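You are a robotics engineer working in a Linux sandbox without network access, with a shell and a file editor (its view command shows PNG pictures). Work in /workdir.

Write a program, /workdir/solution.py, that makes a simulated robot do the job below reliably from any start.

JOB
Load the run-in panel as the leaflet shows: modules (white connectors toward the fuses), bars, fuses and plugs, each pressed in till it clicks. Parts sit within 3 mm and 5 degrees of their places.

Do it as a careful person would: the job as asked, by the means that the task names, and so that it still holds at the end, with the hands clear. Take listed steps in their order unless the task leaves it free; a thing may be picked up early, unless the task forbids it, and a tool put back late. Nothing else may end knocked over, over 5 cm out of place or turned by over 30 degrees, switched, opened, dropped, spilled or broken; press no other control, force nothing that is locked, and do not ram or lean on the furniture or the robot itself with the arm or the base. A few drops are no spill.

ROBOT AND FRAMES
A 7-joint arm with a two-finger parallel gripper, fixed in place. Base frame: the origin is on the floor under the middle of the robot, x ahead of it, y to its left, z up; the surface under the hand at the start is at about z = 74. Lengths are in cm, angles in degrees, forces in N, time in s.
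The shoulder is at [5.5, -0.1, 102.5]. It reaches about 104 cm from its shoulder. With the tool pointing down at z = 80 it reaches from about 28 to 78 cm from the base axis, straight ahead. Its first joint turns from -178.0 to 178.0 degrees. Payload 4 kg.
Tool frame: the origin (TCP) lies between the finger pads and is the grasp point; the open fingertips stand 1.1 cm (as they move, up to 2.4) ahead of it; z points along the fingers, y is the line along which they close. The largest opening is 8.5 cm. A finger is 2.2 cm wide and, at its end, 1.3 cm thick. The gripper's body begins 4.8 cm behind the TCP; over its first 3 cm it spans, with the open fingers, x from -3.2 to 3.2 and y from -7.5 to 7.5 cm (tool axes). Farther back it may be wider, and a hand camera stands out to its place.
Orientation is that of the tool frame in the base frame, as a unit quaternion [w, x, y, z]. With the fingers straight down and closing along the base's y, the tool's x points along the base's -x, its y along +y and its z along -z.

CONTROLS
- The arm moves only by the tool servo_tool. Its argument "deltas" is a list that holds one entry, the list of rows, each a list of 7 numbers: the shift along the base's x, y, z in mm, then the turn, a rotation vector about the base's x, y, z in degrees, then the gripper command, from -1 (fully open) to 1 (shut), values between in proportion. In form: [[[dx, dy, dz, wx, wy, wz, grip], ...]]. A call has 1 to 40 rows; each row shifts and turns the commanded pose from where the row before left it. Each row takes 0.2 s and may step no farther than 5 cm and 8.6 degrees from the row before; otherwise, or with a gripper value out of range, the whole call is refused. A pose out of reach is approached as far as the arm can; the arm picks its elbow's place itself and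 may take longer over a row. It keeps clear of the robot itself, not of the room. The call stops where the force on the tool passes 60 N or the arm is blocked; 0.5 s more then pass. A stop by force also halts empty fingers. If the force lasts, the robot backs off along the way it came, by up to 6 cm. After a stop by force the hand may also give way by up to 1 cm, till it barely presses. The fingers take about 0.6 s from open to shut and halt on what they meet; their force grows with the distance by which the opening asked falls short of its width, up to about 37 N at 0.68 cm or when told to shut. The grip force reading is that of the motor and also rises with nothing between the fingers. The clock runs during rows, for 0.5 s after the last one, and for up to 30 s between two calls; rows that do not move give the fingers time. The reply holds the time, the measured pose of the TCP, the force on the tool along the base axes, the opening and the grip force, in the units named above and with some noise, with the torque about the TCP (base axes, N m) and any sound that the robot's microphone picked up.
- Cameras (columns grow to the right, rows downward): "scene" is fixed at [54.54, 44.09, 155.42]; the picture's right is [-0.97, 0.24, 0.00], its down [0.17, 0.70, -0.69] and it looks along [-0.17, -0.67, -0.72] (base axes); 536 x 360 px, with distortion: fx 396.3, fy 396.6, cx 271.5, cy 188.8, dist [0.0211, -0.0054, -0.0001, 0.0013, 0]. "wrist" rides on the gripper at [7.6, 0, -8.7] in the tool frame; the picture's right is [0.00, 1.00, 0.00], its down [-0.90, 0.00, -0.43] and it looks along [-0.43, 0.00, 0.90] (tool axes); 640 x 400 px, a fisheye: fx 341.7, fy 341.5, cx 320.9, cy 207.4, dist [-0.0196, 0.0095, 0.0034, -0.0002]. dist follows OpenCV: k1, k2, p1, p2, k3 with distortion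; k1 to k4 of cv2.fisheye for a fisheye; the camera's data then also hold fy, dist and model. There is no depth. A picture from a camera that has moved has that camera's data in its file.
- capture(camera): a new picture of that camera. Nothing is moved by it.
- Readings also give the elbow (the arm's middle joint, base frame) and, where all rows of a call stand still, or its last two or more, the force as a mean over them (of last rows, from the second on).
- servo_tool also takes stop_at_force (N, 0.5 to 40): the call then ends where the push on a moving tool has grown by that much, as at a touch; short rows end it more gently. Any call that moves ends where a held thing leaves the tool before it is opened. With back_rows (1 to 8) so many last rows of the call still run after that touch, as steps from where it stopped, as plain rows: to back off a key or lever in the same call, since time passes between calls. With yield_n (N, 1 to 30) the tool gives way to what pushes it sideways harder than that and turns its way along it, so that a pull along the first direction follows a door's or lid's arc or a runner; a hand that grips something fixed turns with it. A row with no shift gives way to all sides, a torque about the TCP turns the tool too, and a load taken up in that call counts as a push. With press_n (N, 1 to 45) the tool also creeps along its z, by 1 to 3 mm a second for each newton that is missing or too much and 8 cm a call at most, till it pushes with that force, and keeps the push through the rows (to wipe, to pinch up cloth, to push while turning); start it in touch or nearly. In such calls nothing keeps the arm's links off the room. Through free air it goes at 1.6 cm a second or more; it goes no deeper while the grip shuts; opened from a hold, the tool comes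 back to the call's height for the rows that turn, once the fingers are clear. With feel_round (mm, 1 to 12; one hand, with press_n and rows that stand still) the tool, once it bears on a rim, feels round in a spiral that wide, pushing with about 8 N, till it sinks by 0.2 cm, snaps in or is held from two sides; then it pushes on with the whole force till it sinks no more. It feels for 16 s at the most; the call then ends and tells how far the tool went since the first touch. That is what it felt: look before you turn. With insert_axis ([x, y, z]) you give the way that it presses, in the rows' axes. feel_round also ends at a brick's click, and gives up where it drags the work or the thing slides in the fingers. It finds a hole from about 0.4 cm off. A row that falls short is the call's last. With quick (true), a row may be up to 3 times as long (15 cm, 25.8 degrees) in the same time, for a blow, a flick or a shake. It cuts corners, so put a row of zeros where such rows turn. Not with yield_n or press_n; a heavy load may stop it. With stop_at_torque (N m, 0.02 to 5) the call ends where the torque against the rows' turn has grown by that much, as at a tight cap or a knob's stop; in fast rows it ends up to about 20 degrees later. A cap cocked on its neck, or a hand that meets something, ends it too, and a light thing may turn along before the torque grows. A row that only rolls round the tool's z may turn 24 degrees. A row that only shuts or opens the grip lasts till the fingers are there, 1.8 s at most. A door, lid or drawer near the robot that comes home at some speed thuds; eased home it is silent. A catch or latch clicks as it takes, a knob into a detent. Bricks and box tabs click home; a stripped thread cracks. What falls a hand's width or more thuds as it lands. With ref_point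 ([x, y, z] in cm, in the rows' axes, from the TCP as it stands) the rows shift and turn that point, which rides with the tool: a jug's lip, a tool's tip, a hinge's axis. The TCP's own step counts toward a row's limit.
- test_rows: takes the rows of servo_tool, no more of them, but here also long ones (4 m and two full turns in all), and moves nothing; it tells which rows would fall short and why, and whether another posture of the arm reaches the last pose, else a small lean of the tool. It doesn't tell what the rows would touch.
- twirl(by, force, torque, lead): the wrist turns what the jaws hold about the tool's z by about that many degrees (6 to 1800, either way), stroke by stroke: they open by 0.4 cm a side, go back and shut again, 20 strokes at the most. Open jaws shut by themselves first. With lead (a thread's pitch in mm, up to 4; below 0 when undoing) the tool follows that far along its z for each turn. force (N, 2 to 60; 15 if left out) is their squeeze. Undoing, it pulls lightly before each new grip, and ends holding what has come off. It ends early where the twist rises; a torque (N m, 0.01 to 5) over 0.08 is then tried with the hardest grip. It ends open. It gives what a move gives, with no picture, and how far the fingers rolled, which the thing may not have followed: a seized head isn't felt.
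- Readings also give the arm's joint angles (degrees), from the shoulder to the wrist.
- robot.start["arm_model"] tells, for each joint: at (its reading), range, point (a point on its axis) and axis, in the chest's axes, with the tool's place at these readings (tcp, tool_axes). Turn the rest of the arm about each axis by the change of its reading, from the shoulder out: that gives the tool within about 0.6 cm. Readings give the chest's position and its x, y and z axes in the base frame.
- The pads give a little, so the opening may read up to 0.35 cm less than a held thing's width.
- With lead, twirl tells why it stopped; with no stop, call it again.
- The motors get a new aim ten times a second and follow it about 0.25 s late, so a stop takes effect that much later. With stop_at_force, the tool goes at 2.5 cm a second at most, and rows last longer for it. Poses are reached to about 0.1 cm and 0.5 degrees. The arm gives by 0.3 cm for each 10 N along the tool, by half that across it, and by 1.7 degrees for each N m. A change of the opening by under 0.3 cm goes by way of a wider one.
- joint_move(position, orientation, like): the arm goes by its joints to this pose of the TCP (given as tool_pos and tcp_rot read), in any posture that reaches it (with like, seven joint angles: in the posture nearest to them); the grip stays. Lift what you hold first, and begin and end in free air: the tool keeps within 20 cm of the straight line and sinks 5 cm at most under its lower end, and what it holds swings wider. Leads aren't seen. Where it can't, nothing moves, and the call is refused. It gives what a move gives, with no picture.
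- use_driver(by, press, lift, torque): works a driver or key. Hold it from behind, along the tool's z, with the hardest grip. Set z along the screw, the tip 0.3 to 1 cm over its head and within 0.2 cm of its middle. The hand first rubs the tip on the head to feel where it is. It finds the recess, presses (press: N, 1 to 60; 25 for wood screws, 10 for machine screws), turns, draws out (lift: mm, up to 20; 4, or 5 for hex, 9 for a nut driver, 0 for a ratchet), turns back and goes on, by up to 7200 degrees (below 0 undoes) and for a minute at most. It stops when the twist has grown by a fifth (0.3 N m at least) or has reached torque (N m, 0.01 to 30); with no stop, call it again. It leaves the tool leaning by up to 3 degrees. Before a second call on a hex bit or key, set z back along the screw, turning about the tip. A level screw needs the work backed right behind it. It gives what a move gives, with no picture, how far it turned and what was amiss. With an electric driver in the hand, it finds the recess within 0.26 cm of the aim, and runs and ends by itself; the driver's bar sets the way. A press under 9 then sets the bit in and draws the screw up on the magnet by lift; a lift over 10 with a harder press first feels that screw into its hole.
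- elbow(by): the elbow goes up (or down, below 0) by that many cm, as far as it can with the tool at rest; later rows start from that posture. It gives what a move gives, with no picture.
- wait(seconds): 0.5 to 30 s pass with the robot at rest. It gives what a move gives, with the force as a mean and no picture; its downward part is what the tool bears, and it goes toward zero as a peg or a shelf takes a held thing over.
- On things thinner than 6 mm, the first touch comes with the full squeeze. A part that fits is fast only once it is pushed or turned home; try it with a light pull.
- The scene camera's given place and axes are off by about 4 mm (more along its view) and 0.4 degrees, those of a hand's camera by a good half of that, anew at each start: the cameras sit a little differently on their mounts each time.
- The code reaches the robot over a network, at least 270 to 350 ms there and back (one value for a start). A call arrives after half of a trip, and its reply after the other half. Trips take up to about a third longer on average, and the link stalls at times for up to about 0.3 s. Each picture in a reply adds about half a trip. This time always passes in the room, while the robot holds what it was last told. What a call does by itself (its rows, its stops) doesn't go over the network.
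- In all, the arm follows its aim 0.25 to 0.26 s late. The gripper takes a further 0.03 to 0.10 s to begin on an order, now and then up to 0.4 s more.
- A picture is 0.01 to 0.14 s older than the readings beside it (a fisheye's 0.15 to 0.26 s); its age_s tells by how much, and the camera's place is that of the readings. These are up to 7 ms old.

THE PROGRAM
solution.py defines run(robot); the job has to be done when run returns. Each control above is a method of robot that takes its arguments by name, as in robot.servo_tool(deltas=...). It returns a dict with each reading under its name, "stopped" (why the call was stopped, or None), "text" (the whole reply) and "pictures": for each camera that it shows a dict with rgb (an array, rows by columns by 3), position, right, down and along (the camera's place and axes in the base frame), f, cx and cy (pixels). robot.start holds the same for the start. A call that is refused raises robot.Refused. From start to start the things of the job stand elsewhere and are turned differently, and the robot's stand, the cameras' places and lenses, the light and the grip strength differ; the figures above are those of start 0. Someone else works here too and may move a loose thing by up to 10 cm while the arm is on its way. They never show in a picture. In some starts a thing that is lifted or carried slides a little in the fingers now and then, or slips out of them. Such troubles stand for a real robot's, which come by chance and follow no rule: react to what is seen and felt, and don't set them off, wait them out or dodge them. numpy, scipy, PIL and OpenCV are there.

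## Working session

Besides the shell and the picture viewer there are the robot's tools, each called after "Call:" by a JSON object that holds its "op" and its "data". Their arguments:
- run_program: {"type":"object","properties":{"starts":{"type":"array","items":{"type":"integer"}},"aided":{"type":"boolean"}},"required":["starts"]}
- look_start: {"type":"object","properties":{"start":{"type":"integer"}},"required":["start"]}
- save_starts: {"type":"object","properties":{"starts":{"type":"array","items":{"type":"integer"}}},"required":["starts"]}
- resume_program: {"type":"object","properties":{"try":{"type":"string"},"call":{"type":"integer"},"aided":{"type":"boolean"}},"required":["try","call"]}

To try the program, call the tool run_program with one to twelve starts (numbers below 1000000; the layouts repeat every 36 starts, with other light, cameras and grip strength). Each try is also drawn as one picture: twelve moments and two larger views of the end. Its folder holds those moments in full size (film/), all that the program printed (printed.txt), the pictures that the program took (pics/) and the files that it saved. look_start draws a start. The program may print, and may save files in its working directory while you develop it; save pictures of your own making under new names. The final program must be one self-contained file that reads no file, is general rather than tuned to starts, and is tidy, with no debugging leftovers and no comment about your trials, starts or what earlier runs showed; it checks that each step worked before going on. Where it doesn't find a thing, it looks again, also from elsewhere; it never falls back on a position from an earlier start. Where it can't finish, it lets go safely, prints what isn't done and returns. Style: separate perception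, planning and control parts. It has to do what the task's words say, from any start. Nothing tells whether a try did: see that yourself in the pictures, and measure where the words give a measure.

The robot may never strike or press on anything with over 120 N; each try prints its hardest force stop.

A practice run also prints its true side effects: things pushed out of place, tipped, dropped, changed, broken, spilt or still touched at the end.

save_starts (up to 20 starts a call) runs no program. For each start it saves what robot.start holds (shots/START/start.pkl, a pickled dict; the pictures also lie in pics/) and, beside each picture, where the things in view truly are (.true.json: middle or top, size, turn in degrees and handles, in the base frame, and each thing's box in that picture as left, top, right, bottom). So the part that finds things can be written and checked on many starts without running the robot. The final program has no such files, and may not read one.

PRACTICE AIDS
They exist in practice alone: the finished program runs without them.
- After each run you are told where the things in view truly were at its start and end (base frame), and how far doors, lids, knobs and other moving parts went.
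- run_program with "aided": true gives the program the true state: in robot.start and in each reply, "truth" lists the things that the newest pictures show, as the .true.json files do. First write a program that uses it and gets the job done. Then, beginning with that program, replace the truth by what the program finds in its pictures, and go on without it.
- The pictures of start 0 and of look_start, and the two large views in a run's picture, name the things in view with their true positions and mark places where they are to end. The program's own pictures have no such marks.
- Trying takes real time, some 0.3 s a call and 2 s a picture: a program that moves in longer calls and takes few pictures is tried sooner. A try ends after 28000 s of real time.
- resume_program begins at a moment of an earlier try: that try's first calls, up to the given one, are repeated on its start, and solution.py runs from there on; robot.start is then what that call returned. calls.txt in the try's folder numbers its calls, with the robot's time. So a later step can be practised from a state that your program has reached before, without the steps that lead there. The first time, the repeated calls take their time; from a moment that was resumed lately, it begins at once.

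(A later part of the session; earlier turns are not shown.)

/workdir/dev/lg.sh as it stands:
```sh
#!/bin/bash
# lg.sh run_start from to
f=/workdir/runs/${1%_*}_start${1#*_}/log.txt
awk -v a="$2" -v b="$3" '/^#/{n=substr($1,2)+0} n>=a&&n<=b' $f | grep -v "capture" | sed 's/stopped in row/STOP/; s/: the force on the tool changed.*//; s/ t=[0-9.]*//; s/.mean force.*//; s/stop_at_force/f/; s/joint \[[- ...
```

```bash
cd /workdir && cat src/70_reach.py src/30_view.py
```

```text
# =============================================================================
# Planning: what the arm can reach, and where there is room
# =============================================================================

FAR = 500
NO_LOAD = np.zeros((0, 3))


class Kinematics:
    """The arm as a shoulder, an elbow and a wrist, whose elbow may swivel about the line between them."""

    SWIVELS = np.arange(-75.0, 76, 15)
    AMPLE = 20.0

    def __init__(self, start):
        model = start["arm_model"]
        points = np.array(model["point"] + [model["tcp"]]) + start["chest position"]
        self.shoulder = np.array([*points[0, :2], points[1, 2]])
        self.upper, self.fore, self.hand = np.linalg.norm(np.diff(points[1::2], axis=0), axis=1)
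        self.limits = np.array(model["range"])

    def forward(self, joints):
        """The tool's poses at rows of joint angles."""
        angles = joints * [1, 1, -1, 1, -1, 1, -1] + [0, 0, 0, 0, 0, 0, 180]
        upper = Rotation.from_euler("ZY", angles[:, :2], degrees=True).as_matrix()
        fore = upper @ Rotation.from_euler("ZY", angles[:, 2:4], degrees=True).as_matrix()
        tool = fore @ Rotation.from_euler("ZYZ", angles[:, 4:], degrees=True).as_matrix()
        return pose_of(tool, self.shoulder + self.upper * upper[..., 2] + self.fore * fore[..., 2]
                       + self.hand * tool[..., 2])

    def postures(self, poses):
        """Joint angles for each pose, swivel and side of the wrist, and the degrees that each has to spare."""
        wrist = (poses[:, :3, 3] - self.hand * poses[:, :3, 2] - self.shoulder)[:, None]
        cosine = ((wrist ** 2).sum(-1) - self.upper ** 2 - self.fore ** 2) / (2 * self.upper * self.fore)
        bend = np.arccos(np.clip(cosine, -1, 1))
        line = unit(wrist)
        above = unit(Z - line * line[..., 2:])
        swivel = np.radians(self.SWIVELS)[:, None]
        outward = np.cos(swivel) * above + np.sin(swivel) * np.cross(line, above)
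        rise = np.arctan2(self.fore * np.sin(bend), self.upper + self.fore * np.cos(bend))[..., None]
        upper = np.cos(rise) * line + np.sin(rise) * outward
        fore, hinge = unit(wrist - self.upper * upper), np.cross(outward, line)
        side = np.where(np.cross(Z, upper + 1e-9)[..., None, :] @ hinge[..., None] < 0, -1, 1)[..., 0, 0]
        q1, q2 = np.arctan2(side * upper[..., 1], side * upper[..., 0]), side * np.arccos(upper[..., 2])
        level = np.stack([-np.sin(q1), np.cos(q1), 0 * q1], -1)
        q3 = -np.arctan2((np.cross(level, hinge) * upper).sum(-1), (level * hinge).sum(-1))
        rest = np.stack([np.cross(hinge, fore), hinge, fore], -2) @ (poses[:, None, :3, :3] * [-1, -1, 1])
        joints = np.degrees(np.concatenate([
            np.stack([q1, q2, q3, bend + 0 * q1, -np.arctan2(flip * rest[..., 1, 2], flip * rest[..., 0, 2]),
                      flip * np.arccos(np.clip(rest[..., 2, 2], -1, 1)),
                      -np.arctan2(flip * rest[..., 2, 1], -flip * rest[..., 2, 0])], -1) for flip in (1, -1)], 1))
        slack = np.minimum(joints - self.limits[:, 0], self.limits[:, 1] - joints).min(-1)
        # An elbow or a wrist that is nearly straight can't follow a straight line.
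        return joints, np.minimum(slack, np.minimum(joints[..., 3] - 14, np.abs(joints[..., 5]) - 10))

    def nearest(self, pose, like):
        """The pose with those of its joint angles that are nearest to the given ones; None out of reach."""
        joints, slack = (each[0] for each in self.postures(pose[None]))
        best = np.argmin(np.abs(joints - like).sum(1) + 1e4 * (slack < 0))
        return (pose, joints[best]) if slack[best] >= 0 else None

    def solve(self, *path):
        """Per row of poses: joint angles for the first of the path from which the arm can follow it, and their strain.

        The strain is 0 for an easy posture, 1 close to a limit and infinite out of reach.
        """
        joints, slack = self.postures(path[0])
        for poses in path[1:]:
            later, spare = self.postures(poses)
            slack = np.where(np.abs(later - joints).max(-1) < 60, np.minimum(slack, spare), -1)
        strain = ((1 - np.minimum(slack / self.AMPLE, 1)) ** 2 + 0.3 * (np.tile(self.SWIVELS, 2) / 75) ** 2
                  + 0.3 * (joints[..., 4] / 180) ** 2)
        strain[slack < 2] = np.inf
        best = np.arange(len(joints)), strain.argmin(1)
        return joints[best], strain[best]


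class Terrain:
    """The height of whatever stands at each spot of the bench and around it."""

    CELL = 0.1
    CORNER, CELLS = np.array([-80.0, -70.0]), (1700, 1400)

    def __init__(self, bench, heights=None):
        self.bench = bench
        self.heights = np.full(self.CELLS, bench[2, 3], np.float32) if heights is None else heights.copy()
        self.widened = {0: (self.heights, 1)}

    def _cells(self, points):
        axes = self.bench[:2, :2].T / self.CELL
        origin = axes @ self.bench[:2, 3] + self.CORNER / self.CELL
        return tuple(np.clip(a * points[..., 0] + b * points[..., 1] - start, 0, count - 1).astype(np.int32)
                     for (a, b), start, count in zip(axes, origin, self.CELLS))

    def plus(self, things):
        """A terrain with these things, as (shape, pose), on it too."""
        terrain = Terrain(self.bench, self.heights)
        for shape, pose in things:
            points = carry(pose, shape.surface(0.07))
            np.maximum.at(terrain.heights, self._cells(points), points[:, 2].astype(np.float32))
        return terrain

    def walled(self, walls):
        """A terrain with these blocks, as (x0, x1, y0, y1, height) in the bench's frame, on it too."""
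        terrain = Terrain(self.bench, self.heights)
        for *spans, height in walls:
            x0, x1, y0, y1 = np.clip((np.array(spans) - self.CORNER.repeat(2)) / self.CELL, 0, 1e4).astype(int)
            part = terrain.heights[x0:x1, y0:y1]
            np.maximum(part, self.bench[2, 3] + height, out=part)
        return terrain

    def under(self, points, margin=0.0):
        """The greatest height within a margin of each point."""
        if margin not in self.widened:
            coarse = 1 if margin < 0.75 else 4
            blocks = cv2.dilate(self.heights, np.ones((coarse, coarse), np.uint8), anchor=(0, 0))[::coarse, ::coarse]
            width = 2 * round(margin / self.CELL / coarse - 0.01) + 1
            disc = cv2.getStructuringElement(cv2.MORPH_ELLIPSE, (width, width))
            self.widened[margin] = cv2.dilate(np.ascontiguousarray(blocks), disc), coarse
        heights, coarse = self.widened[margin]
        rows, columns = self._cells(points)
        return heights.take(rows // coarse * heights.shape[1] + columns // coarse)

    def hides(self, view, points):
        """Whether something stands between each point and a view's camera."""
        way = points[:, None] + unit(view.eye - points)[:, None] * np.geomspace(0.4, 12, 14)[:, None]
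        return (way[..., 2] < self.under(way) - 0.1).any(1)

    def room(self, poses, cloud, margin):
        """Per pose: the least height of a cloud's points over everything within a margin of them."""
        batches = np.array_split(poses, 1 + len(poses) * len(cloud) // 500_000)
        placed = (carry(batch, cloud) for batch in batches)
        return np.concatenate([(points[..., 2] - self.under(points, margin)).min(-1) for points in placed])

    def clearance(self, poses, cloud):
        """Per pose: about how far a cloud stays from everything, above it or beside it, up to 2.5 cm."""
        clearance = np.full(len(poses), -np.inf)
        for margin in (2.5, 1.6, 0.8, 0.3):
            left = np.nonzero(clearance < margin)[0]
            if len(left):
                clearance[left] = np.maximum(clearance[left], np.minimum(self.room(poses[left], cloud, margin), margin))
        return clearance


def bare_terrain(panel, shoulder):
    """The bench with the panel on it, the wall behind it and the robot's own column."""
    bench = shifted(panel, -Z * BOARD_HEIGHT)
    x, y, _ = carry(inverse(bench), shoulder)
    return Terrain(bench).plus([(PANEL, panel)]).walled([(-FAR, FAR, BENCH_Y[1], FAR, FAR),
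                                                         (x - 5.5, x + 5.5, y - 5.5, y + 5.5, 35)])


def wary_terrain(terrain):
    """A terrain that leaves room for parts not yet seen, and for the leaflet wherever it stands."""
    return terrain.walled([(-FAR, FAR, -FAR, FAR, 6)]
                          + [(-28, 34, y, FAR, min(27, 1.6 * (y - 14))) for y in range(16, 34, 2)])


def hand_cloud(gap, step):
    return Shape(finger_boxes(gap) + PALM_BOXES + WRIST_BOXES, 9).surface(step)


class Router:
    """Finds places to look from, and ways for the hand through free air."""

    LEG = 70

    def __init__(self, kinematics, camera):
        self.kinematics, self.camera = kinematics, camera
        self.hand = np.vstack([hand_cloud(FULL_GAP, 2.5), Shape(finger_boxes(2), 9).surface(2.5)])

    def viewpoints(self, terrain, joints, target, distance, along=-Z, right=None):
        """Tool poses, with joint angles, whose camera looks at the target; the best first.

        The camera should look `along` a direction and have the picture's `right` near the one asked for.
        """
        leans = np.vstack([np.zeros(3)] + [lean * turn(Z * np.arange(0, 360, 30)[:, None])[:, 0] for lean in (12, 25, 40, 55)])
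        axes = (turn(leans)[:, None] @ DOWN @ turn(Z * np.arange(0, 360, 20)[:, None])).reshape(-1, 3, 3)
        poses = pose_of(axes, target - distance * axes[:, :, 2]) @ inverse(self.camera)
        postures, strain = self.kinematics.solve(poses)
        cost = 3 * strain + angle_between(axes[:, :, 2], along) / 20 + np.abs(postures - joints).max(1) / 120
        if right is not None:
            cost += angle_between(axes[:, :, 0], right) / 50
        order = np.argsort(cost)[:min(250, np.isfinite(cost).sum())]
        order = order[terrain.room(poses[order], self.hand, 3.0) > 1.5] if len(order) else order
        return [(poses[i], postures[i]) for i in order]

    def legs(self, start, end, longest):
        """The stops that part a move into legs in which no joint turns by more than so many degrees."""
        joints = np.linspace(start[1], end[1], 2 + int(np.abs(end[1] - start[1]).max() / longest))
        return list(zip(self.kinematics.forward(joints), joints))[1:-1] + [end]

    def is_clear(self, terrain, start, end, cloud):
        """Whether the hand and what it holds stay clear between two stops, on the joints' arcs and on straight lines."""
        stops, arcs, lines = [start] + self.legs(start, end, self.LEG), [], []
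        for (_, first), (_, last) in zip(stops, stops[1:]):
            arc = self.kinematics.forward(np.linspace(first, last, 4 + int(np.abs(last - first).max() / 2)))
            arcs.append(arc)
            lines.append(pose_of(arc[:, :3, :3], np.linspace(arc[0, :3, 3], arc[-1, :3, 3], len(arc))))
        arc, line = np.vstack(arcs), np.vstack(lines)
        errors = np.linspace((start[0] - arc[0])[:3, 3], (end[0] - arc[-1])[:3, 3], len(arc))
        room = np.minimum(*(terrain.clearance(shifted(poses, errors), cloud) for poses in (arc, line)))
        # Close to a stop in a tight place it is enough that it gets no tighter.
        way = np.r_[0, np.cumsum(length(np.diff(arc[:, :3, 3], axis=0)) + 15 * length(np.diff(arc[:, :3, 0], axis=0)))]
        needs = [max(room[i], 0.5) - 0.15 + 0.15 * np.maximum(np.abs(way - way[i]) - 2, 0) for i in (0, -1)]
        return (room > np.minimum(2.0, np.minimum(*needs))).all()

    def _exits(self, terrain, stop, hub, cloud):
        """Ways from a stop up and toward the hub, as their lengths and their stops."""
        yield 0, [stop]
        inward = (hub - stop[0])[:3, 3] * [1, 1, 0]
        for up, toward in ((2.5, 0), (5, 0), (10, 0), (16, 0), (24, 0), (8, 12), (16, 15), (16, 30), (25, 25)):
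            shifts = [Z * up] if not toward else [Z * 4, Z * up + unit(inward) * min(toward, length(inward))]
            stops = [self.kinematics.nearest(shifted(stop[0], shift), stop[1]) for shift in shifts]
            if None not in stops and (not toward or self.is_clear(terrain, *stops, cloud)):
                yield up + toward, [stop] + stops

    def routes(self, terrain, start, goal, load):
        """Ways from a start to a goal as lists of stops, each a pose and its joint angles; the shortest first."""
        cloud = np.vstack([self.hand, load])
        if self.is_clear(terrain, start, goal, cloud):
            yield [goal]
        outward = unit((terrain.bench[:3, 3] - self.kinematics.shoulder) * [1, 1, 0])
        hub = pose_of(DOWN @ turn(Z * (-90 - heading(outward))), self.kinematics.shoulder + 42 * outward + 3 * Z)
        pairs = itertools.product(*(self._exits(terrain, stop, hub, cloud) for stop in (start, goal)))
        pairs = sorted(pairs, key=lambda pair: pair[0][0] + pair[1][0])[1:]
        for by_hub, ((_, first), (_, last)) in itertools.product((False, True), pairs):
            middle = first[-1:] + [self.kinematics.nearest(hub, (first[-1][1] + last[-1][1]) / 2)] * by_hub + last[-1:]
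            if None not in middle and all(self.is_clear(terrain, *leg, cloud) for leg in zip(middle, middle[1:])):
                yield first[1:] + middle[1:-1] + last[::-1]


# =============================================================================
# Perception: pictures
# =============================================================================

# Per paint: hue, how far the hue may stray, and the least saturation.
HUES = {"red": (357, 15, 0.35), "green": (148, 35, 0.3), "blue": (218, 22, 0.35),
        "pink": (337, 16, 0.17), "orange": (19, 10, 0.42), "purple": (274, 24, 0.27),
        "yellow": (51, 10, 0.42), "tan": (36, 11, 0.33)}
# Per paint without a hue: how much brighter than the bench it is, at the least and for certain.
COLOURLESS = {"white": (1.05, 1.3), "metal": (0.98, 1.2)}


def ramp(values, low, high):
    return np.clip((values - low) / (high - low), 0, 1)


class Tints:
    """Tells how well an array of colours goes with each paint, from 0 to 1."""

    def __init__(self, colours):
        hsv = cv2.cvtColor(np.float32(colours).reshape(1, -1, 3), cv2.COLOR_RGB2HSV) if colours.size else colours
        self.hue, self.saturation, self.value = np.moveaxis(hsv.reshape(colours.shape), -1, 0)

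    def __call__(self, paint):
        hue, saturation, value = self.hue, self.saturation, self.value
        if paint in HUES:
            middle, width, least = HUES[paint]
            # Glare makes a colour brighter and paler.
            least = least * (1 - 0.55 * ramp(value, 0.9, 1.3))
            return (ramp(np.abs((hue - middle + 180) % 360 - 180), 1.4 * width, 0.8 * width)
                    * ramp(saturation, 0.6 * least, 1.2 * least) * ramp(value * saturation, 0.05, 0.12))
        neutral = ramp(saturation, 0.42, 0.22)
        if paint == "dark":
            return ramp(value, 0.72, 0.52) * ramp(value * saturation, 0.22, 0.12)
        if paint == "white":
            return neutral * ramp(value, 0.55, 0.75)
        if paint == "pale":
            return ramp(saturation, 0.6, 0.3) * ramp(value, 0.4, 0.65)
        if paint == "metal":
            return neutral * ramp(value, 0.3, 0.5)
        if paint in ("hollow", "hole"):
            return ramp(value, 1.1, 0.75)
        return np.ones_like(value)


def lookup(image, pixels, interpolation=cv2.INTER_LINEAR):
    """The image's values at an array of (column, row) places; zero outside it."""
    count = pixels.size // 2
    width = max(1, min(count, 4096))
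    rows = -(-max(count, 1) // width)
    places = np.zeros((rows * width, 2), np.float32)
    places[:count] = pixels.reshape(-1, 2)
    values = cv2.remap(image, places.reshape(rows, width, 2), None, interpolation)
    return values.reshape((-1,) + image.shape[2:])[:count].reshape(pixels.shape[:-1] + image.shape[2:])


def cast(boxes, origin, rays):
    """Per ray: the distance to the first box that it meets, that box and the axis of the face."""
    slope = 1 / np.where(np.abs(rays) < 1e-9, 1e-9, rays).T[:, :, None]
    a, b = ((boxes[:, side] - origin).T[:, None] * slope for side in (0, 1))
    enter = np.minimum(a, b)
    near = enter.max(0)
    near[(near > np.maximum(a, b).min(0)) | (near < 0)] = np.inf
    first = np.arange(len(rays)), near.argmin(1)
    return near[first], np.where(np.isfinite(near[first]), first[1], -1), enter[:, first[0], first[1]].argmax(0)


class Lens:
    """Maps between a camera's own frame and its pixels."""

    def __init__(self, picture):
        self.focal = np.array([picture["f"], picture.get("fy", picture["f"])])
        self.middle = np.array([picture["cx"], picture["cy"]])
        self.dist = np.array(picture.get("dist", np.zeros(5)), float)
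        self.fisheye = picture.get("model") == "fisheye"
        self.size = np.array(picture["rgb"].shape[1::-1])

    def project(self, points):
        x, y, depth = points[..., 0], points[..., 1], points[..., 2]
        if self.fisheye:
            k1, k2, k3, k4 = self.dist
            radius = np.sqrt(x * x + y * y) + 1e-9
            angle = np.minimum(np.arctan2(radius, depth), 1.5)
            square = angle * angle
            factor = angle / radius * (1 + square * (k1 + square * (k2 + square * (k3 + square * k4))))
            x, y = x * factor, y * factor
        else:
            k1, k2, p1, p2, k3 = self.dist
            x, y = (np.clip(side / np.maximum(depth, 1e-3), -1.5, 1.5) for side in (x, y))
            square = x * x + y * y
            factor = 1 + square * (k1 + square * (k2 + square * k3)) + 2 * (p2 * x + p1 * y)
            x, y = x * factor + p2 * square, y * factor + p1 * square
        return np.stack([x * self.focal[0] + self.middle[0], y * self.focal[1] + self.middle[1]], -1)

    def rays(self, pixels):
        matrix = np.array([[self.focal[0], 0, self.middle[0]], [0, self.focal[1], self.middle[1]], Z])
        undistort = cv2.fisheye.undistortPoints if self.fisheye else cv2.undistortPoints
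        plane = undistort(np.array(pixels, float).reshape(-1, 1, 2), matrix, self.dist)[:, 0]
        return unit(np.c_[plane, np.ones(len(plane))]).reshape(np.shape(pixels)[:-1] + (3,))


def camera_pose(picture):
    axes = np.array([picture[name] for name in ("right", "down", "along")], float).T
    return pose_of(Rotation.from_matrix(axes).as_matrix(), picture["position"])


class View:
    """One picture and the place of its camera.

    A view of the hand's camera also has the tool's pose and the fingers' gap.
    `mount` is the correction that calibration has found for the camera's given place.
    """

    def __init__(self, picture, tool=None, gap=FULL_GAP, mount=None):
        self.given, self.lens, self.tool, self.gap = camera_pose(picture), Lens(picture), tool, gap
        self.rgb = np.ascontiguousarray(picture["rgb"][..., :3])
        self.grey = self._bench_colour()
        self.backdrop = self._bench_light()
        self.remount(np.eye(4) if mount is None else mount)

    def remount(self, mount):
        self.pose = self.given @ mount
        self.eye = self.pose[:3, 3]
        self.room = self._unmasked()

    def _bench_colour(self):
        pixels = self.rgb[::4, ::4].reshape(-1, 3).astype(np.float32) + 1
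        light = pixels.mean(1)
        grey = (np.ptp(pixels, axis=1) < 0.25 * light) & (light > 0.55 * np.percentile(light, 85))
        if grey.mean() < 0.03:
            return np.full(3, np.percentile(light, 75), np.float32)
        return np.median(pixels[grey] / light[grey, None], 0) * np.median(light[grey])

    def _bench_light(self):
        """How bright the bare bench is across the picture, at an eighth of its size."""
        tints = Tints(cv2.resize(self.rgb, None, fx=1 / 8, fy=1 / 8, interpolation=cv2.INTER_AREA) / self.grey)
        light = 1.0
        for slack in (0.3, 0.18, 0.12):
            bare = np.float32((tints.saturation < 0.12) & (np.abs(tints.value / light - 1) < slack)) + 1e-3
            light = cv2.GaussianBlur(bare * np.maximum(tints.value, 0.75), (0, 0), 4) / cv2.GaussianBlur(bare, (0, 0), 4)
        return light

    def _unmasked(self):
        """One where the picture shows the room, zero on the fingers and at its border."""
        mask = np.zeros(self.rgb.shape[:2], np.uint8)
        mask[3:-3, 3:-3] = 1
        for cloud in finger_outlines(self.gap) if self.tool is not None else []:
            outline = cv2.convexHull(np.round(self.project(carry(self.tool, cloud))).astype(np.int32))
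            cv2.fillConvexPoly(mask, outline, 0)
            cv2.polylines(mask, [outline], True, 0, 3)
        return mask

    def project(self, points):
        return self.lens.project((points - self.eye) @ self.pose[:3, :3])

    def slopes(self, points):
        """The pixels of points, and how they change with each of a point's coordinates."""
        pixels = self.project(points[..., None, :] + np.vstack([np.zeros(3), 0.01 * np.eye(3)]))
        return pixels[..., 0, :], (pixels[..., 1:, :] - pixels[..., :1, :]) / 0.01

    def rays(self, pixels):
        return self.lens.rays(pixels) @ self.pose[:3, :3].T

    def on_plane(self, pixels, height):
        rays = self.rays(pixels)
        return self.eye + rays * (height - self.eye[2]) / np.minimum(rays[..., 2:], -1e-3)

    def scale_at(self, point):
        """Pixels per cm there."""
        return self.lens.focal[0] / length(point - self.eye)

    def shows(self, pixels):
        return lookup(self.room, pixels, cv2.INTER_NEAREST) > 0

    def colours(self, pixels, interpolation=cv2.INTER_LINEAR):
        """White-balanced colours, with the bench at a brightness of about one."""
        return lookup(self.rgb, pixels, interpolation) / self.grey

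    def evidence(self, paint, pixels):
        """From -1 to 1, whether these pixels show a paint; white and metal count where they outshine the bench."""
        tints = Tints(self.colours(pixels))
        if paint not in COLOURLESS:
            return 2 * tints(paint) - 1
        shine = tints.value / np.maximum(lookup(self.backdrop, (pixels + 0.5) / 8 - 0.5), 0.75)
        return 2 * ramp(shine, *COLOURLESS[paint]) * ramp(tints.saturation, 0.35, 0.2) - 1
```

```bash
cd /workdir && cat src/40_fit.py src/50_fixtures.py; dev/lg.sh 012_17 14 60
```

```text
# =============================================================================
# Perception: fitting the edges of a shape to pictures
# =============================================================================

# Paints that stand out from whatever lies behind them.
DISTINCT = set(HUES) | {"dark"}


class Edges:
    """The edges that a shape shows to one view at a pose, and the paints on both their sides."""

    def __init__(self, shape, pose, view, hidden=None):
        self.view = view
        eye = carry(inverse(pose), view.eye)
        points, tangents = shape.edge_points, shape.edge_tangents
        rays = unit(points - eye)
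        keep = (view.shows(view.project(carry(pose, points))) & (np.abs(dot(rays, tangents)) < 0.95)
                & (cast(shape.boxes, eye, rays)[0] > length(points - eye) - 0.02))
        if hidden is not None:
            keep[keep] = ~hidden(view, carry(pose, points[keep]))
        points, tangents, rays = points[keep], tangents[keep], rays[keep]
        across = unit(np.cross(tangents, rays)) * 0.6 / view.lens.focal[0]
        (_, box_a, face_a), (_, box_b, face_b) = (cast(shape.boxes, eye, rays + side * across) for side in (-1, 1))
        names = np.array(shape.paints + [""])
        real = (names[box_a] != names[box_b]) | (face_a != face_b) & (box_a >= 0)
        self.points, self.tangents = points[real], tangents[real]
        self.sides = names[box_a][real], names[box_b][real]
        # An edge between two faces of one paint may be too faint to see.
        self.worth = np.where(self.sides[0] == self.sides[1], 0.35, 1.0)

    def measure(self, pose, reach):
        """Looks across each edge, `reach` pixels each way, for the step that suits it best.

        Sets `offsets` (pixels from each edge to its step), `merit` (how much the step is to be
        trusted) and `gains` (pixels that the edge moves that way per cm along each base axis).
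        """
        view, self.places = self.view, carry(pose, self.points)
        pixels, slopes = view.slopes(self.places)
        along = unit(np.einsum("ni,nij->nj", self.tangents @ pose[:3, :3].T, slopes))
        normals = along[:, ::-1] * [1, -1]
        self.gains = dot(slopes, normals[:, None])
        offsets = np.arange(-np.ceil(reach) - 2, np.ceil(reach) + 2.01, 0.5)
        line = pixels[:, None] + offsets[:, None] * normals[:, None]
        interpolation = cv2.INTER_CUBIC if reach <= 2 else cv2.INTER_LINEAR
        profile = sum(view.colours(line + side * along[:, None], interpolation) for side in (-0.7, 0.7)) / 2
        slope = length(profile[:, 4:] - profile[:, :-4]) / 2
        before, step, after = slope[:, :-2], slope[:, 1:-1], slope[:, 2:]
        place = offsets[3:-3] + 0.25 * np.clip((before - after) / (before - 2 * step + after - 1e-9), -1, 1)
        peaks = np.nonzero((step >= before) & (step > after))
        merit = np.zeros(step.shape)
        merit[peaks] = (step[peaks] / (step[peaks] + 0.04) * np.exp(-2 * (place[peaks] / reach) ** 2)
                        * self._suits(profile[:, :-6][peaks], peaks[0], 0) * self._suits(profile[:, 6:][peaks], peaks[0], 1)
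                        * view.shows(line[:, 3:-3][peaks]))
        best = np.arange(len(pixels)), merit.argmax(1)
        self.offsets, self.merit = place[best], merit[best]
        return self

    def _suits(self, colours, rows, side):
        """How well the colours on one side of these edges go with what should be there."""
        own, other, tints = self.sides[side], self.sides[1 - side], Tints(colours)
        suits = np.ones(len(rows))
        for name in set(own) - {""}:
            suits = np.where((own == name)[rows], 0.1 + 0.9 * tints(name), suits)
        for name in set(other) & DISTINCT:
            suits = np.where(((other == name) & (own == ""))[rows], 1 - 0.8 * tints(name), suits)
        return suits

    def response(self, frame):
        """Pixels that each edge moves per cm along, and per degree about, the axes of a frame."""
        levers = np.cross(self.places - frame[:3, 3], self.gains)
        return np.hstack([self.gains @ frame[:3, :3], np.radians(levers @ frame[:3, :3])])


def nudged(pose, step):
    """The pose after a small shift and turn (six numbers) in its own frame."""
    return pose @ pose_of(turn(step[3:]), step[:3])


def solve(edges, responses, reaches, step, spreads):
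    """Robust least squares: carries a step on to put the edges where they were found, within about `spreads`."""
    scales = np.concatenate([np.full(len(e.points), reach / 2) for e, reach in zip(edges, reaches)])
    slopes, offsets = np.vstack(responses) / scales[:, None], np.concatenate([e.offsets for e in edges]) / scales
    merit, change = np.concatenate([e.merit * e.worth for e in edges]), np.zeros(len(step))
    for _ in range(6):
        weight = merit / (1 + 4 * (offsets - slopes @ change) ** 2)
        normal = slopes.T @ (slopes * weight[:, None]) + np.diag(np.power(spreads, -2.0))
        change = np.linalg.solve(normal, slopes.T @ (weight * offsets) - step / np.square(spreads))
    return step + change


def support(shape, pose, views, hidden=None):
    """The share of the shape's edges that the views bear out at this pose."""
    edges = [Edges(shape, pose, view, hidden).measure(pose, 2.0) for view in views]
    return sum(e.merit @ e.worth for e in edges) / (sum(e.worth.sum() for e in edges) + 5)


def fit(shape, pose, views, spreads, reach=0.6, hidden=None, axes=None):
    """The pose near the given one at which the shape's edges lie on those in the views.

    `spreads` tells how far it may be off along and about each of the `axes` (its own, if none are
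    given), `reach` how many cm an edge may be off at first.
    """
    frame = pose_of(pose[:3, :3] if axes is None else axes, carry(pose, shape.centre))
    relative, step = inverse(frame) @ pose, np.zeros(6)
    for shares in ((1, 0.7, 0.45), (0.25, 0.12, 0)) if reach > 0.25 else ((1, 0.5, 0),):
        edges = [Edges(shape, pose, view, hidden) for view in views]
        for share in shares:
            reaches = [max(2.0, share * reach * view.scale_at(frame[:3, 3])) for view in views]
            responses = [e.measure(pose, r).response(nudged(frame, step)) for e, r in zip(edges, reaches)]
            step = solve(edges, responses, reaches, step, spreads)
            pose = nudged(frame, step) @ relative
    return pose


def calibrate(panel, views):
    """The level panel's pose and the hand camera's mount, from views of the panel from different sides."""
    spreads = (2, 2, 1, 0.003, 0.003, 3, 0.4, 0.4, 0.4, 0.5, 0.5, 0.5)
    step = np.zeros(12)
    for reach in (12, 9, 6, 4, 3, 2, 2):
        pose = nudged(panel, step[:6])
        for view in views:
            view.remount(nudged(np.eye(4), step[6:]))
        edges = [Edges(PANEL, pose, view).measure(pose, reach) for view in views]
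        responses = [np.hstack([e.response(pose), -e.response(e.view.pose)]) for e in edges]
        step = solve(edges, responses, [reach] * len(views), step, spreads)
    for view in views:
        view.remount(nudged(np.eye(4), step[6:]))
    return nudged(panel, step[:6]), nudged(np.eye(4), step[6:])


# =============================================================================
# Perception: the panel, its labels, the racks and the leaflet
# =============================================================================

class Plan:
    """A grid of cells laid on a level plane: pictures as they would be from straight above."""

    def __init__(self, frame, xs, ys, cell):
        self.frame, self.cell = frame, cell
        flat = lattice(np.arange(*xs, cell), np.arange(*ys, cell))
        self.points = carry(frame, np.c_[flat, np.zeros(len(flat))]).reshape(len(np.arange(*xs, cell)), -1, 3)

    def mean(self, views, paint, hidden=None):
        """The views' evidence for a paint in each cell, near views counting for more; NaN where none shows it."""
        total, weights = np.zeros((2,) + self.points.shape[:2], np.float32)
        for view in views:
            distance = length(self.points - view.eye)
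            cells = np.nonzero(distance < 2.2 * (view.eye[2] - self.points[..., 2]))
            pixels = view.project(self.points[cells])
            weight = view.shows(pixels) * (30 / distance[cells]) ** 4
            if hidden is not None:
                weight *= ~hidden(view, self.points[cells])
            total[cells] += weight * view.evidence(paint, pixels)
            weights[cells] += weight
        return total / np.where(weights > 0, weights, np.nan)

    def peaks(self, scores, apart, least):
        """The cells with the highest scores, in order, each some way from those before it."""
        scores = np.nan_to_num(scores, nan=-1)
        while scores.max() > least:
            cell = np.unravel_index(scores.argmax(), scores.shape)
            yield cell
            scores[length((self.points - self.points[cell])[..., :2]) < apart] = -1

    def matches(self, values, pattern, radius, yaws, least):
        """Poses at which `pattern`, a function of a thing's own points, fits the values; the best first."""
        steps = np.arange(-int(radius / self.cell), int(radius / self.cell) + 1) * self.cell
        offsets = lattice(steps, steps, [0])
        values = np.nan_to_num(values)
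        best, best_yaw = np.full(values.shape, -1.0), np.zeros(values.shape)
        for yaw in yaws:
            kernel = pattern(offsets @ turn(Z * yaw)).reshape(len(steps), -1).astype(np.float32)
            score = cv2.filter2D(values, -1, kernel / np.abs(kernel).sum(), borderType=cv2.BORDER_CONSTANT)
            best_yaw[score > best] = yaw
            best = np.maximum(best, score)
        for cell in self.peaks(best, 2.5, least):
            yield pose_of(self.frame[:3, :3] @ turn(Z * best_yaw[cell]), self.points[cell])


def sharpest(views, point, count):
    """The few views that show a point best."""
    ring = point + 1.5 * turn(Z * np.arange(0, 360, 60)[:, None])[:, 0]
    merits = np.array([view.shows(view.project(ring)).mean() ** 2 * view.scale_at(point) for view in views])
    return [views[i] for i in np.argsort(-merits)[:count] if merits[i] > 0.3 * merits.max()]


def covers(boxes, points, margin=0.0):
    """Whether points lie over any of the boxes."""
    flat = points[..., None, :2]
    return ((flat > boxes[:, 0, :2] - margin) & (flat < boxes[:, 1, :2] + margin)).all(-1).any(-1)


def find_panel(views, plan, yaws):
    """The panel's rough pose by its tan board, or None."""
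    board, sockets = PANEL.boxes[:1], PANEL.boxes[np.array(PANEL.paints) == "dark"]

    def pattern(points):
        return 2.0 * (covers(board, points) & ~covers(sockets, points)) - covers(board, points, 2.5)

    return next(plan.matches(plan.mean(views, "tan"), pattern, 27, yaws, 0.35), None)


def find_racks(bench, views):
    """The dark racks that stand on the bench, as (shape, pose)."""
    plan = Plan(shifted(bench, 0.7 * Z), BENCH_X, (BENCH_Y[0], 35), 0.4)
    dark = plan.mean(views, "dark")
    dark[covers(PANEL.solids, carry(inverse(bench), plan.points))] = -1
    racks = []
    for shape in RACKS:
        def pattern(points):
            return 2.0 * covers(shape.boxes, points) - covers(shape.boxes, points, 1.2)

        for pose in itertools.islice(plan.matches(dark, pattern, shape.radius + 2, np.arange(-88, 90, 4), 0.15), 4):
            near = sharpest(views, pose[:3, 3], 3)
            pose = fit(shape, shifted(pose, -0.7 * Z), near, (1, 1, 0.001, 0.001, 0.001, 3), 1.0)
            if support(shape, pose, near) > 0.33:
                dark[covers(shape.boxes, carry(inverse(pose), plan.points), 0.4)] = -1
                racks.append((shape, pose))
                break
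    return racks


def find_leaflet(bench, views):
    """The pose at which the outline of the sheet parts bright paper from what lies behind it."""
    half, height = LEAFLET.high[:2]
    across, up = spread(2 - half, half - 2, 2.5), spread(2, height - 2, 2)
    rim = np.vstack([lattice(across, [0, height], [0]), lattice([-half, half], up, [0])])
    inward = -np.sign(rim - LEAFLET.centre) * (np.abs(rim - LEAFLET.centre) > [half - 1, height / 2 - 1, 1])
    best = np.array([[3.0, 28.0, 0.0]])
    for reach, step, band in (((14, 10, 14), (1, 1, 2), 0.8), ((1, 0.75, 1.5), (0.33, 0.25, 0.5), 0.45)):
        trials = (best[:, None] + lattice(*(spread(-r, r, s) for r, s in zip(reach, step)))).reshape(-1, 3)
        poses = bench @ pose_of(turn(Z * trials[:, 2:]) @ turn(X * LEAFLET_LEAN), trials * [1, 1, 0] + 0.4 * Z)
        score = 0
        for view in views:
            inside, outside = (view.project(carry(poses, rim + side * band * inward)) for side in (1, -1))
            contrast = (view.colours(inside) - view.colours(outside))[..., 0]
            score = score + (np.clip(contrast, -0.2, 0.2) * view.shows(inside) * view.shows(outside)).sum(1)
        best = trials[np.argsort(-score)[:12]]
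    return poses[score.argmax()]


@dataclass(eq=False)
class Seat:
    """Where a part of some kind and colour is to end, and the box of its label in the panel's frame."""

    kind: Kind
    colour: str
    pose: np.ndarray
    label: np.ndarray = None


def read_labels(panel, views):
    """The seats of all parts, each colour read off the label by its socket."""
    seats = [Seat(BAR, "metal", panel @ pose_of(None, (0, y, POST_SHOULDER))) for y in ROWS]
    for kind in (MODULE, FUSE, PLUG):
        colours = [colour for step_kind, step in STEPS if step_kind is kind for colour in step]
        sockets = [socket[1:] for socket in SOCKETS if socket[0] is kind]
        likeness = np.zeros((len(sockets), len(colours)))
        for row, (_, (x, y, half_x, half_y)) in enumerate(sockets):
            patch = Plan(panel, (x - 0.9 * half_x, x + 0.9 * half_x), (y - 0.6 * half_y, y + 0.7 * half_y), 0.1)
            for column, colour in enumerate(colours):
                likeness[row, column] = np.nan_to_num(patch.mean(views, colour), nan=-1).mean()
        for row, column in zip(*linear_sum_assignment(likeness, maximize=True)):
            (x, y, _, _, top), label = sockets[row]
            seats.append(Seat(kind, colours[column], panel @ pose_of(None, (x, y, top)), corners([decal("", *label, 0)[1:]])))
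    return seats


#14 joint  p=[59.21, 40.37, 95.86] F=[-0.1, 0.5, 0.8] gap=8.54 [48, 49, -1, 52, 27, 75, -85] 
#16 joint  p=[59.87, 15.75, 95.86] F=[-1.5, 0.0, 0.7] gap=8.54 [31, 40, 2, 70, 24, 76, -107] 
#18 joint  p=[61.02, -14.02, 98.34] F=[0.0, 0.3, -0.8] gap=8.54 [1, 36, 3, 72, 25, 72, -96] 
#19 joint  p=[61.03, -14.02, 95.87] F=[-0.2, 0.0, 0.0] gap=8.54 [0, 38, 2, 74, 26, 69, -98] 
#21 joint  p=[61.0, -13.97, 100.89] F=[-0.2, 0.7, 0.4] gap=8.54 [0, 36, 2, 69, 25, 76, -95] 
#22 joint  p=[64.14, -42.0, 100.82] F=[0.8, 0.0, -1.6] gap=8.54 [-26, 53, 2, 36, 21, 80, -65] 
#23 joint  p=[64.17, -42.0, 95.86] F=[-0.7, 0.3, 1.1] gap=8.54 [-26, 53, 1, 44, 23, 72, -69] 
#25 joint  p=[42.1, -44.81, 95.87] F=[-0.4, 0.9, -1.3] gap=8.54 [-36, 40, 4, 71, 24, 72, -99] 
#27 joint  p=[38.02, -20.75, 95.88] F=[-0.2, 0.5, -0.5] gap=8.54 [-14, 22, 1, 102, 24, 69, -126] 
  SEARCH 32s []
  PLAN green module at [-46.4  -2.9  -0.6] -> seat [-6.2  6.6  0.5] cost 0.3 w 3.2 spare 0.65 lean [8, 0] 2.3s
#29 joint  p=[41.36, 47.34, 81.84] F=[-0.5, -0.7, -0.1] gap=8.54 [50, 55, -1, 61, -3, 71, 148] 
  CONFIRM green module True [-0.03  0.    0.  ] [ 0.1 -0.   0.4] share 0.54 up [0.14 0.   0.99] 1.2s
  PLAN green module at [-46.4  -2.8  -0.6] -> seat [-6.2  6.6  0.5] cost 0.2 w 3.2 spare 0.65 lean [8, 0] 0.4s
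#31 servo [0.0, 0.0, 0.0]  p=[41.42, 47.32, 81.89] F=[-0.2, -1.4, 0.6] gap=4.52  [
#32 servo [0.3, 0.1, -20.0] {'f': 6} p=[41.42, 47.34, 79.92] F=[0.7, 0.1, -0.2] gap=4.52  
#33 servo [0.0, -0.0, -25.0] {'f': 5} p=[41.48, 47.39, 77.39] F=[0.6, 0.6, 0.2] gap=4.52  
#34 servo [0.0, -0.0, -5.0] {'f': 2.5} p=[41.42, 47.31, 76.86] F=[0.1, 0.9, 0.5] gap=4.52  
#35 servo [0.0, 0.0, 0.0]  p=[41.41, 47.32, 76.9] F=[1.0, -0.2, 0.2] gap=3.21  [
#36 servo [-0.1, -0.3, 50.2]  p=[41.56, 47.31, 81.97] F=[-0.5, 0.5, -0.7] gap=3.21  
#37 joint  p=[50.63, 7.03, 86.0] F=[0.3, -0.5, 0.0] gap=3.21 [10, 32, 2, 101, -2, 47, -97] 
#38 joint  p=[50.65, 7.05, 83.53] F=[1.0, 0.9, -0.1] gap=3.21 [10, 34, 2, 103, -2, 43, -97] 
#39 servo [-0.0, -0.0, -33.0] {'f': 6} p=[50.54, 7.09, 80.22] F=[-0.5, 0.0, -0.8] gap=3.21  
  INHAND green module share 0.38 d [0.02 0.02 0.01] rot [-0.  -0.7  0. ]
#41 servo [0.2, 0.5, -7.9] {'f': 6} p=[50.66, 7.11, 79.43] F=[-0.1, -0.3, -0.4] gap=3.21  
#42 servo [0.0, 0.0, -12.6] {'f': 6} p=[50.6, 7.09, 78.64] F=[-0.4, -0.7, -0.6] gap=3.21  ['heard: snap', 'STOP 11
  INSERTED green module [-0.03 -0.04  0.12] [-0.   0.4 -0. ] ['snap']
#43 servo [0.0, 0.0, 0.0]  p=[50.61, 7.09, 78.74] F=[-0.2, 0.5, -0.1] gap=3.72  [
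#44 servo [0.0, 0.0, 15.0]  p=[50.6, 7.06, 80.26] F=[0.4, 0.1, 0.1] gap=3.72  
#45 servo [0.0, 0.0, 35.0]  p=[50.55, 7.09, 83.77] F=[0.7, -0.2, -0.2] gap=3.72  
#46 servo [0.0, 0.0, 0.0]  p=[50.52, 7.1, 83.75] F=[0.1, -0.5, 0.2] gap=8.51  [
  SITS green module True [-0.07  0.01 -0.02] [-0.1 -1.1 -0.7] share 0.47
  PLAN green module at [-19.6 -15.2  -0.6] -> seat [6.2 0.  0.5] cost 0.3 w 3.2 spare 0.65 lean [8, 0] 0.7s
#48 joint  p=[50.53, 7.09, 86.32] F=[-0.1, 0.9, 0.5] gap=8.51 [11, 31, 2, 101, -1, 48, -98] 
#49 joint  p=[28.92, 20.7, 81.9] F=[0.0, 0.0, 0.8] gap=8.51 [68, 29, 30, 124, -16, 38, -133] 
  CONFIRM green module True [ 0.03 -0.06 -0.01] [-0.   0.  -0.1] share 0.51 up [ 0.14 -0.    0.99] 1.1s
  PLAN green module at [-19.6 -15.2  -0.6] -> seat [6.2 0.  0.5] cost 0.3 w 3.2 spare 0.65 lean [8, 0] 0.3s
#51 servo [0.0, 0.0, 0.0]  p=[28.97, 20.69, 81.88] F=[-0.6, 0.6, 0.8] gap=4.5  [
#52 servo [-0.6, -0.1, -20.0] {'f': 6} p=[28.85, 20.63, 79.9] F=[0.3, -0.2, 0.4] gap=4.5  
#53 servo [-0.0, 0.0, -25.0] {'f': 5} p=[28.86, 20.62, 77.36] F=[0.4, -0.8, -0.9] gap=4.5  
#54 servo [-0.0, 0.0, -5.0] {'f': 2.5} p=[28.85, 20.65, 76.91] F=[-0.4, -0.3, 0.6] gap=4.5  
#55 servo [0.0, 0.0, 0.0]  p=[28.86, 20.66, 76.91] F=[-0.7, 1.0, 0.6] gap=3.21  [
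#56 servo [-0.1, 0.1, 50.3]  p=[28.93, 20.69, 81.93] F=[0.3, -0.1, -0.1] gap=3.21  
#57 joint  p=[28.95, 20.72, 84.41] F=[-0.5, 0.8, -0.7] gap=3.21 [71, 26, 33, 123, -14, 43, -135] 
#58 joint  p=[44.03, -5.4, 86.05] F=[-0.5, -0.4, -0.9] gap=3.21 [-7, 25, 1, 114, -1, 41, -81] 
#59 joint  p=[44.03, -5.39, 83.51] F=[0.3, 0.2, -0.6] gap=3.21 [-7, 28, 2, 116, -1, 37, -81] 
#60 servo [-0.0, -0.0, -33.0] {'f': 6} p=[44.05, -5.38, 80.19] F=[-0.6, 0.2, -0.9] gap=3.21  
```

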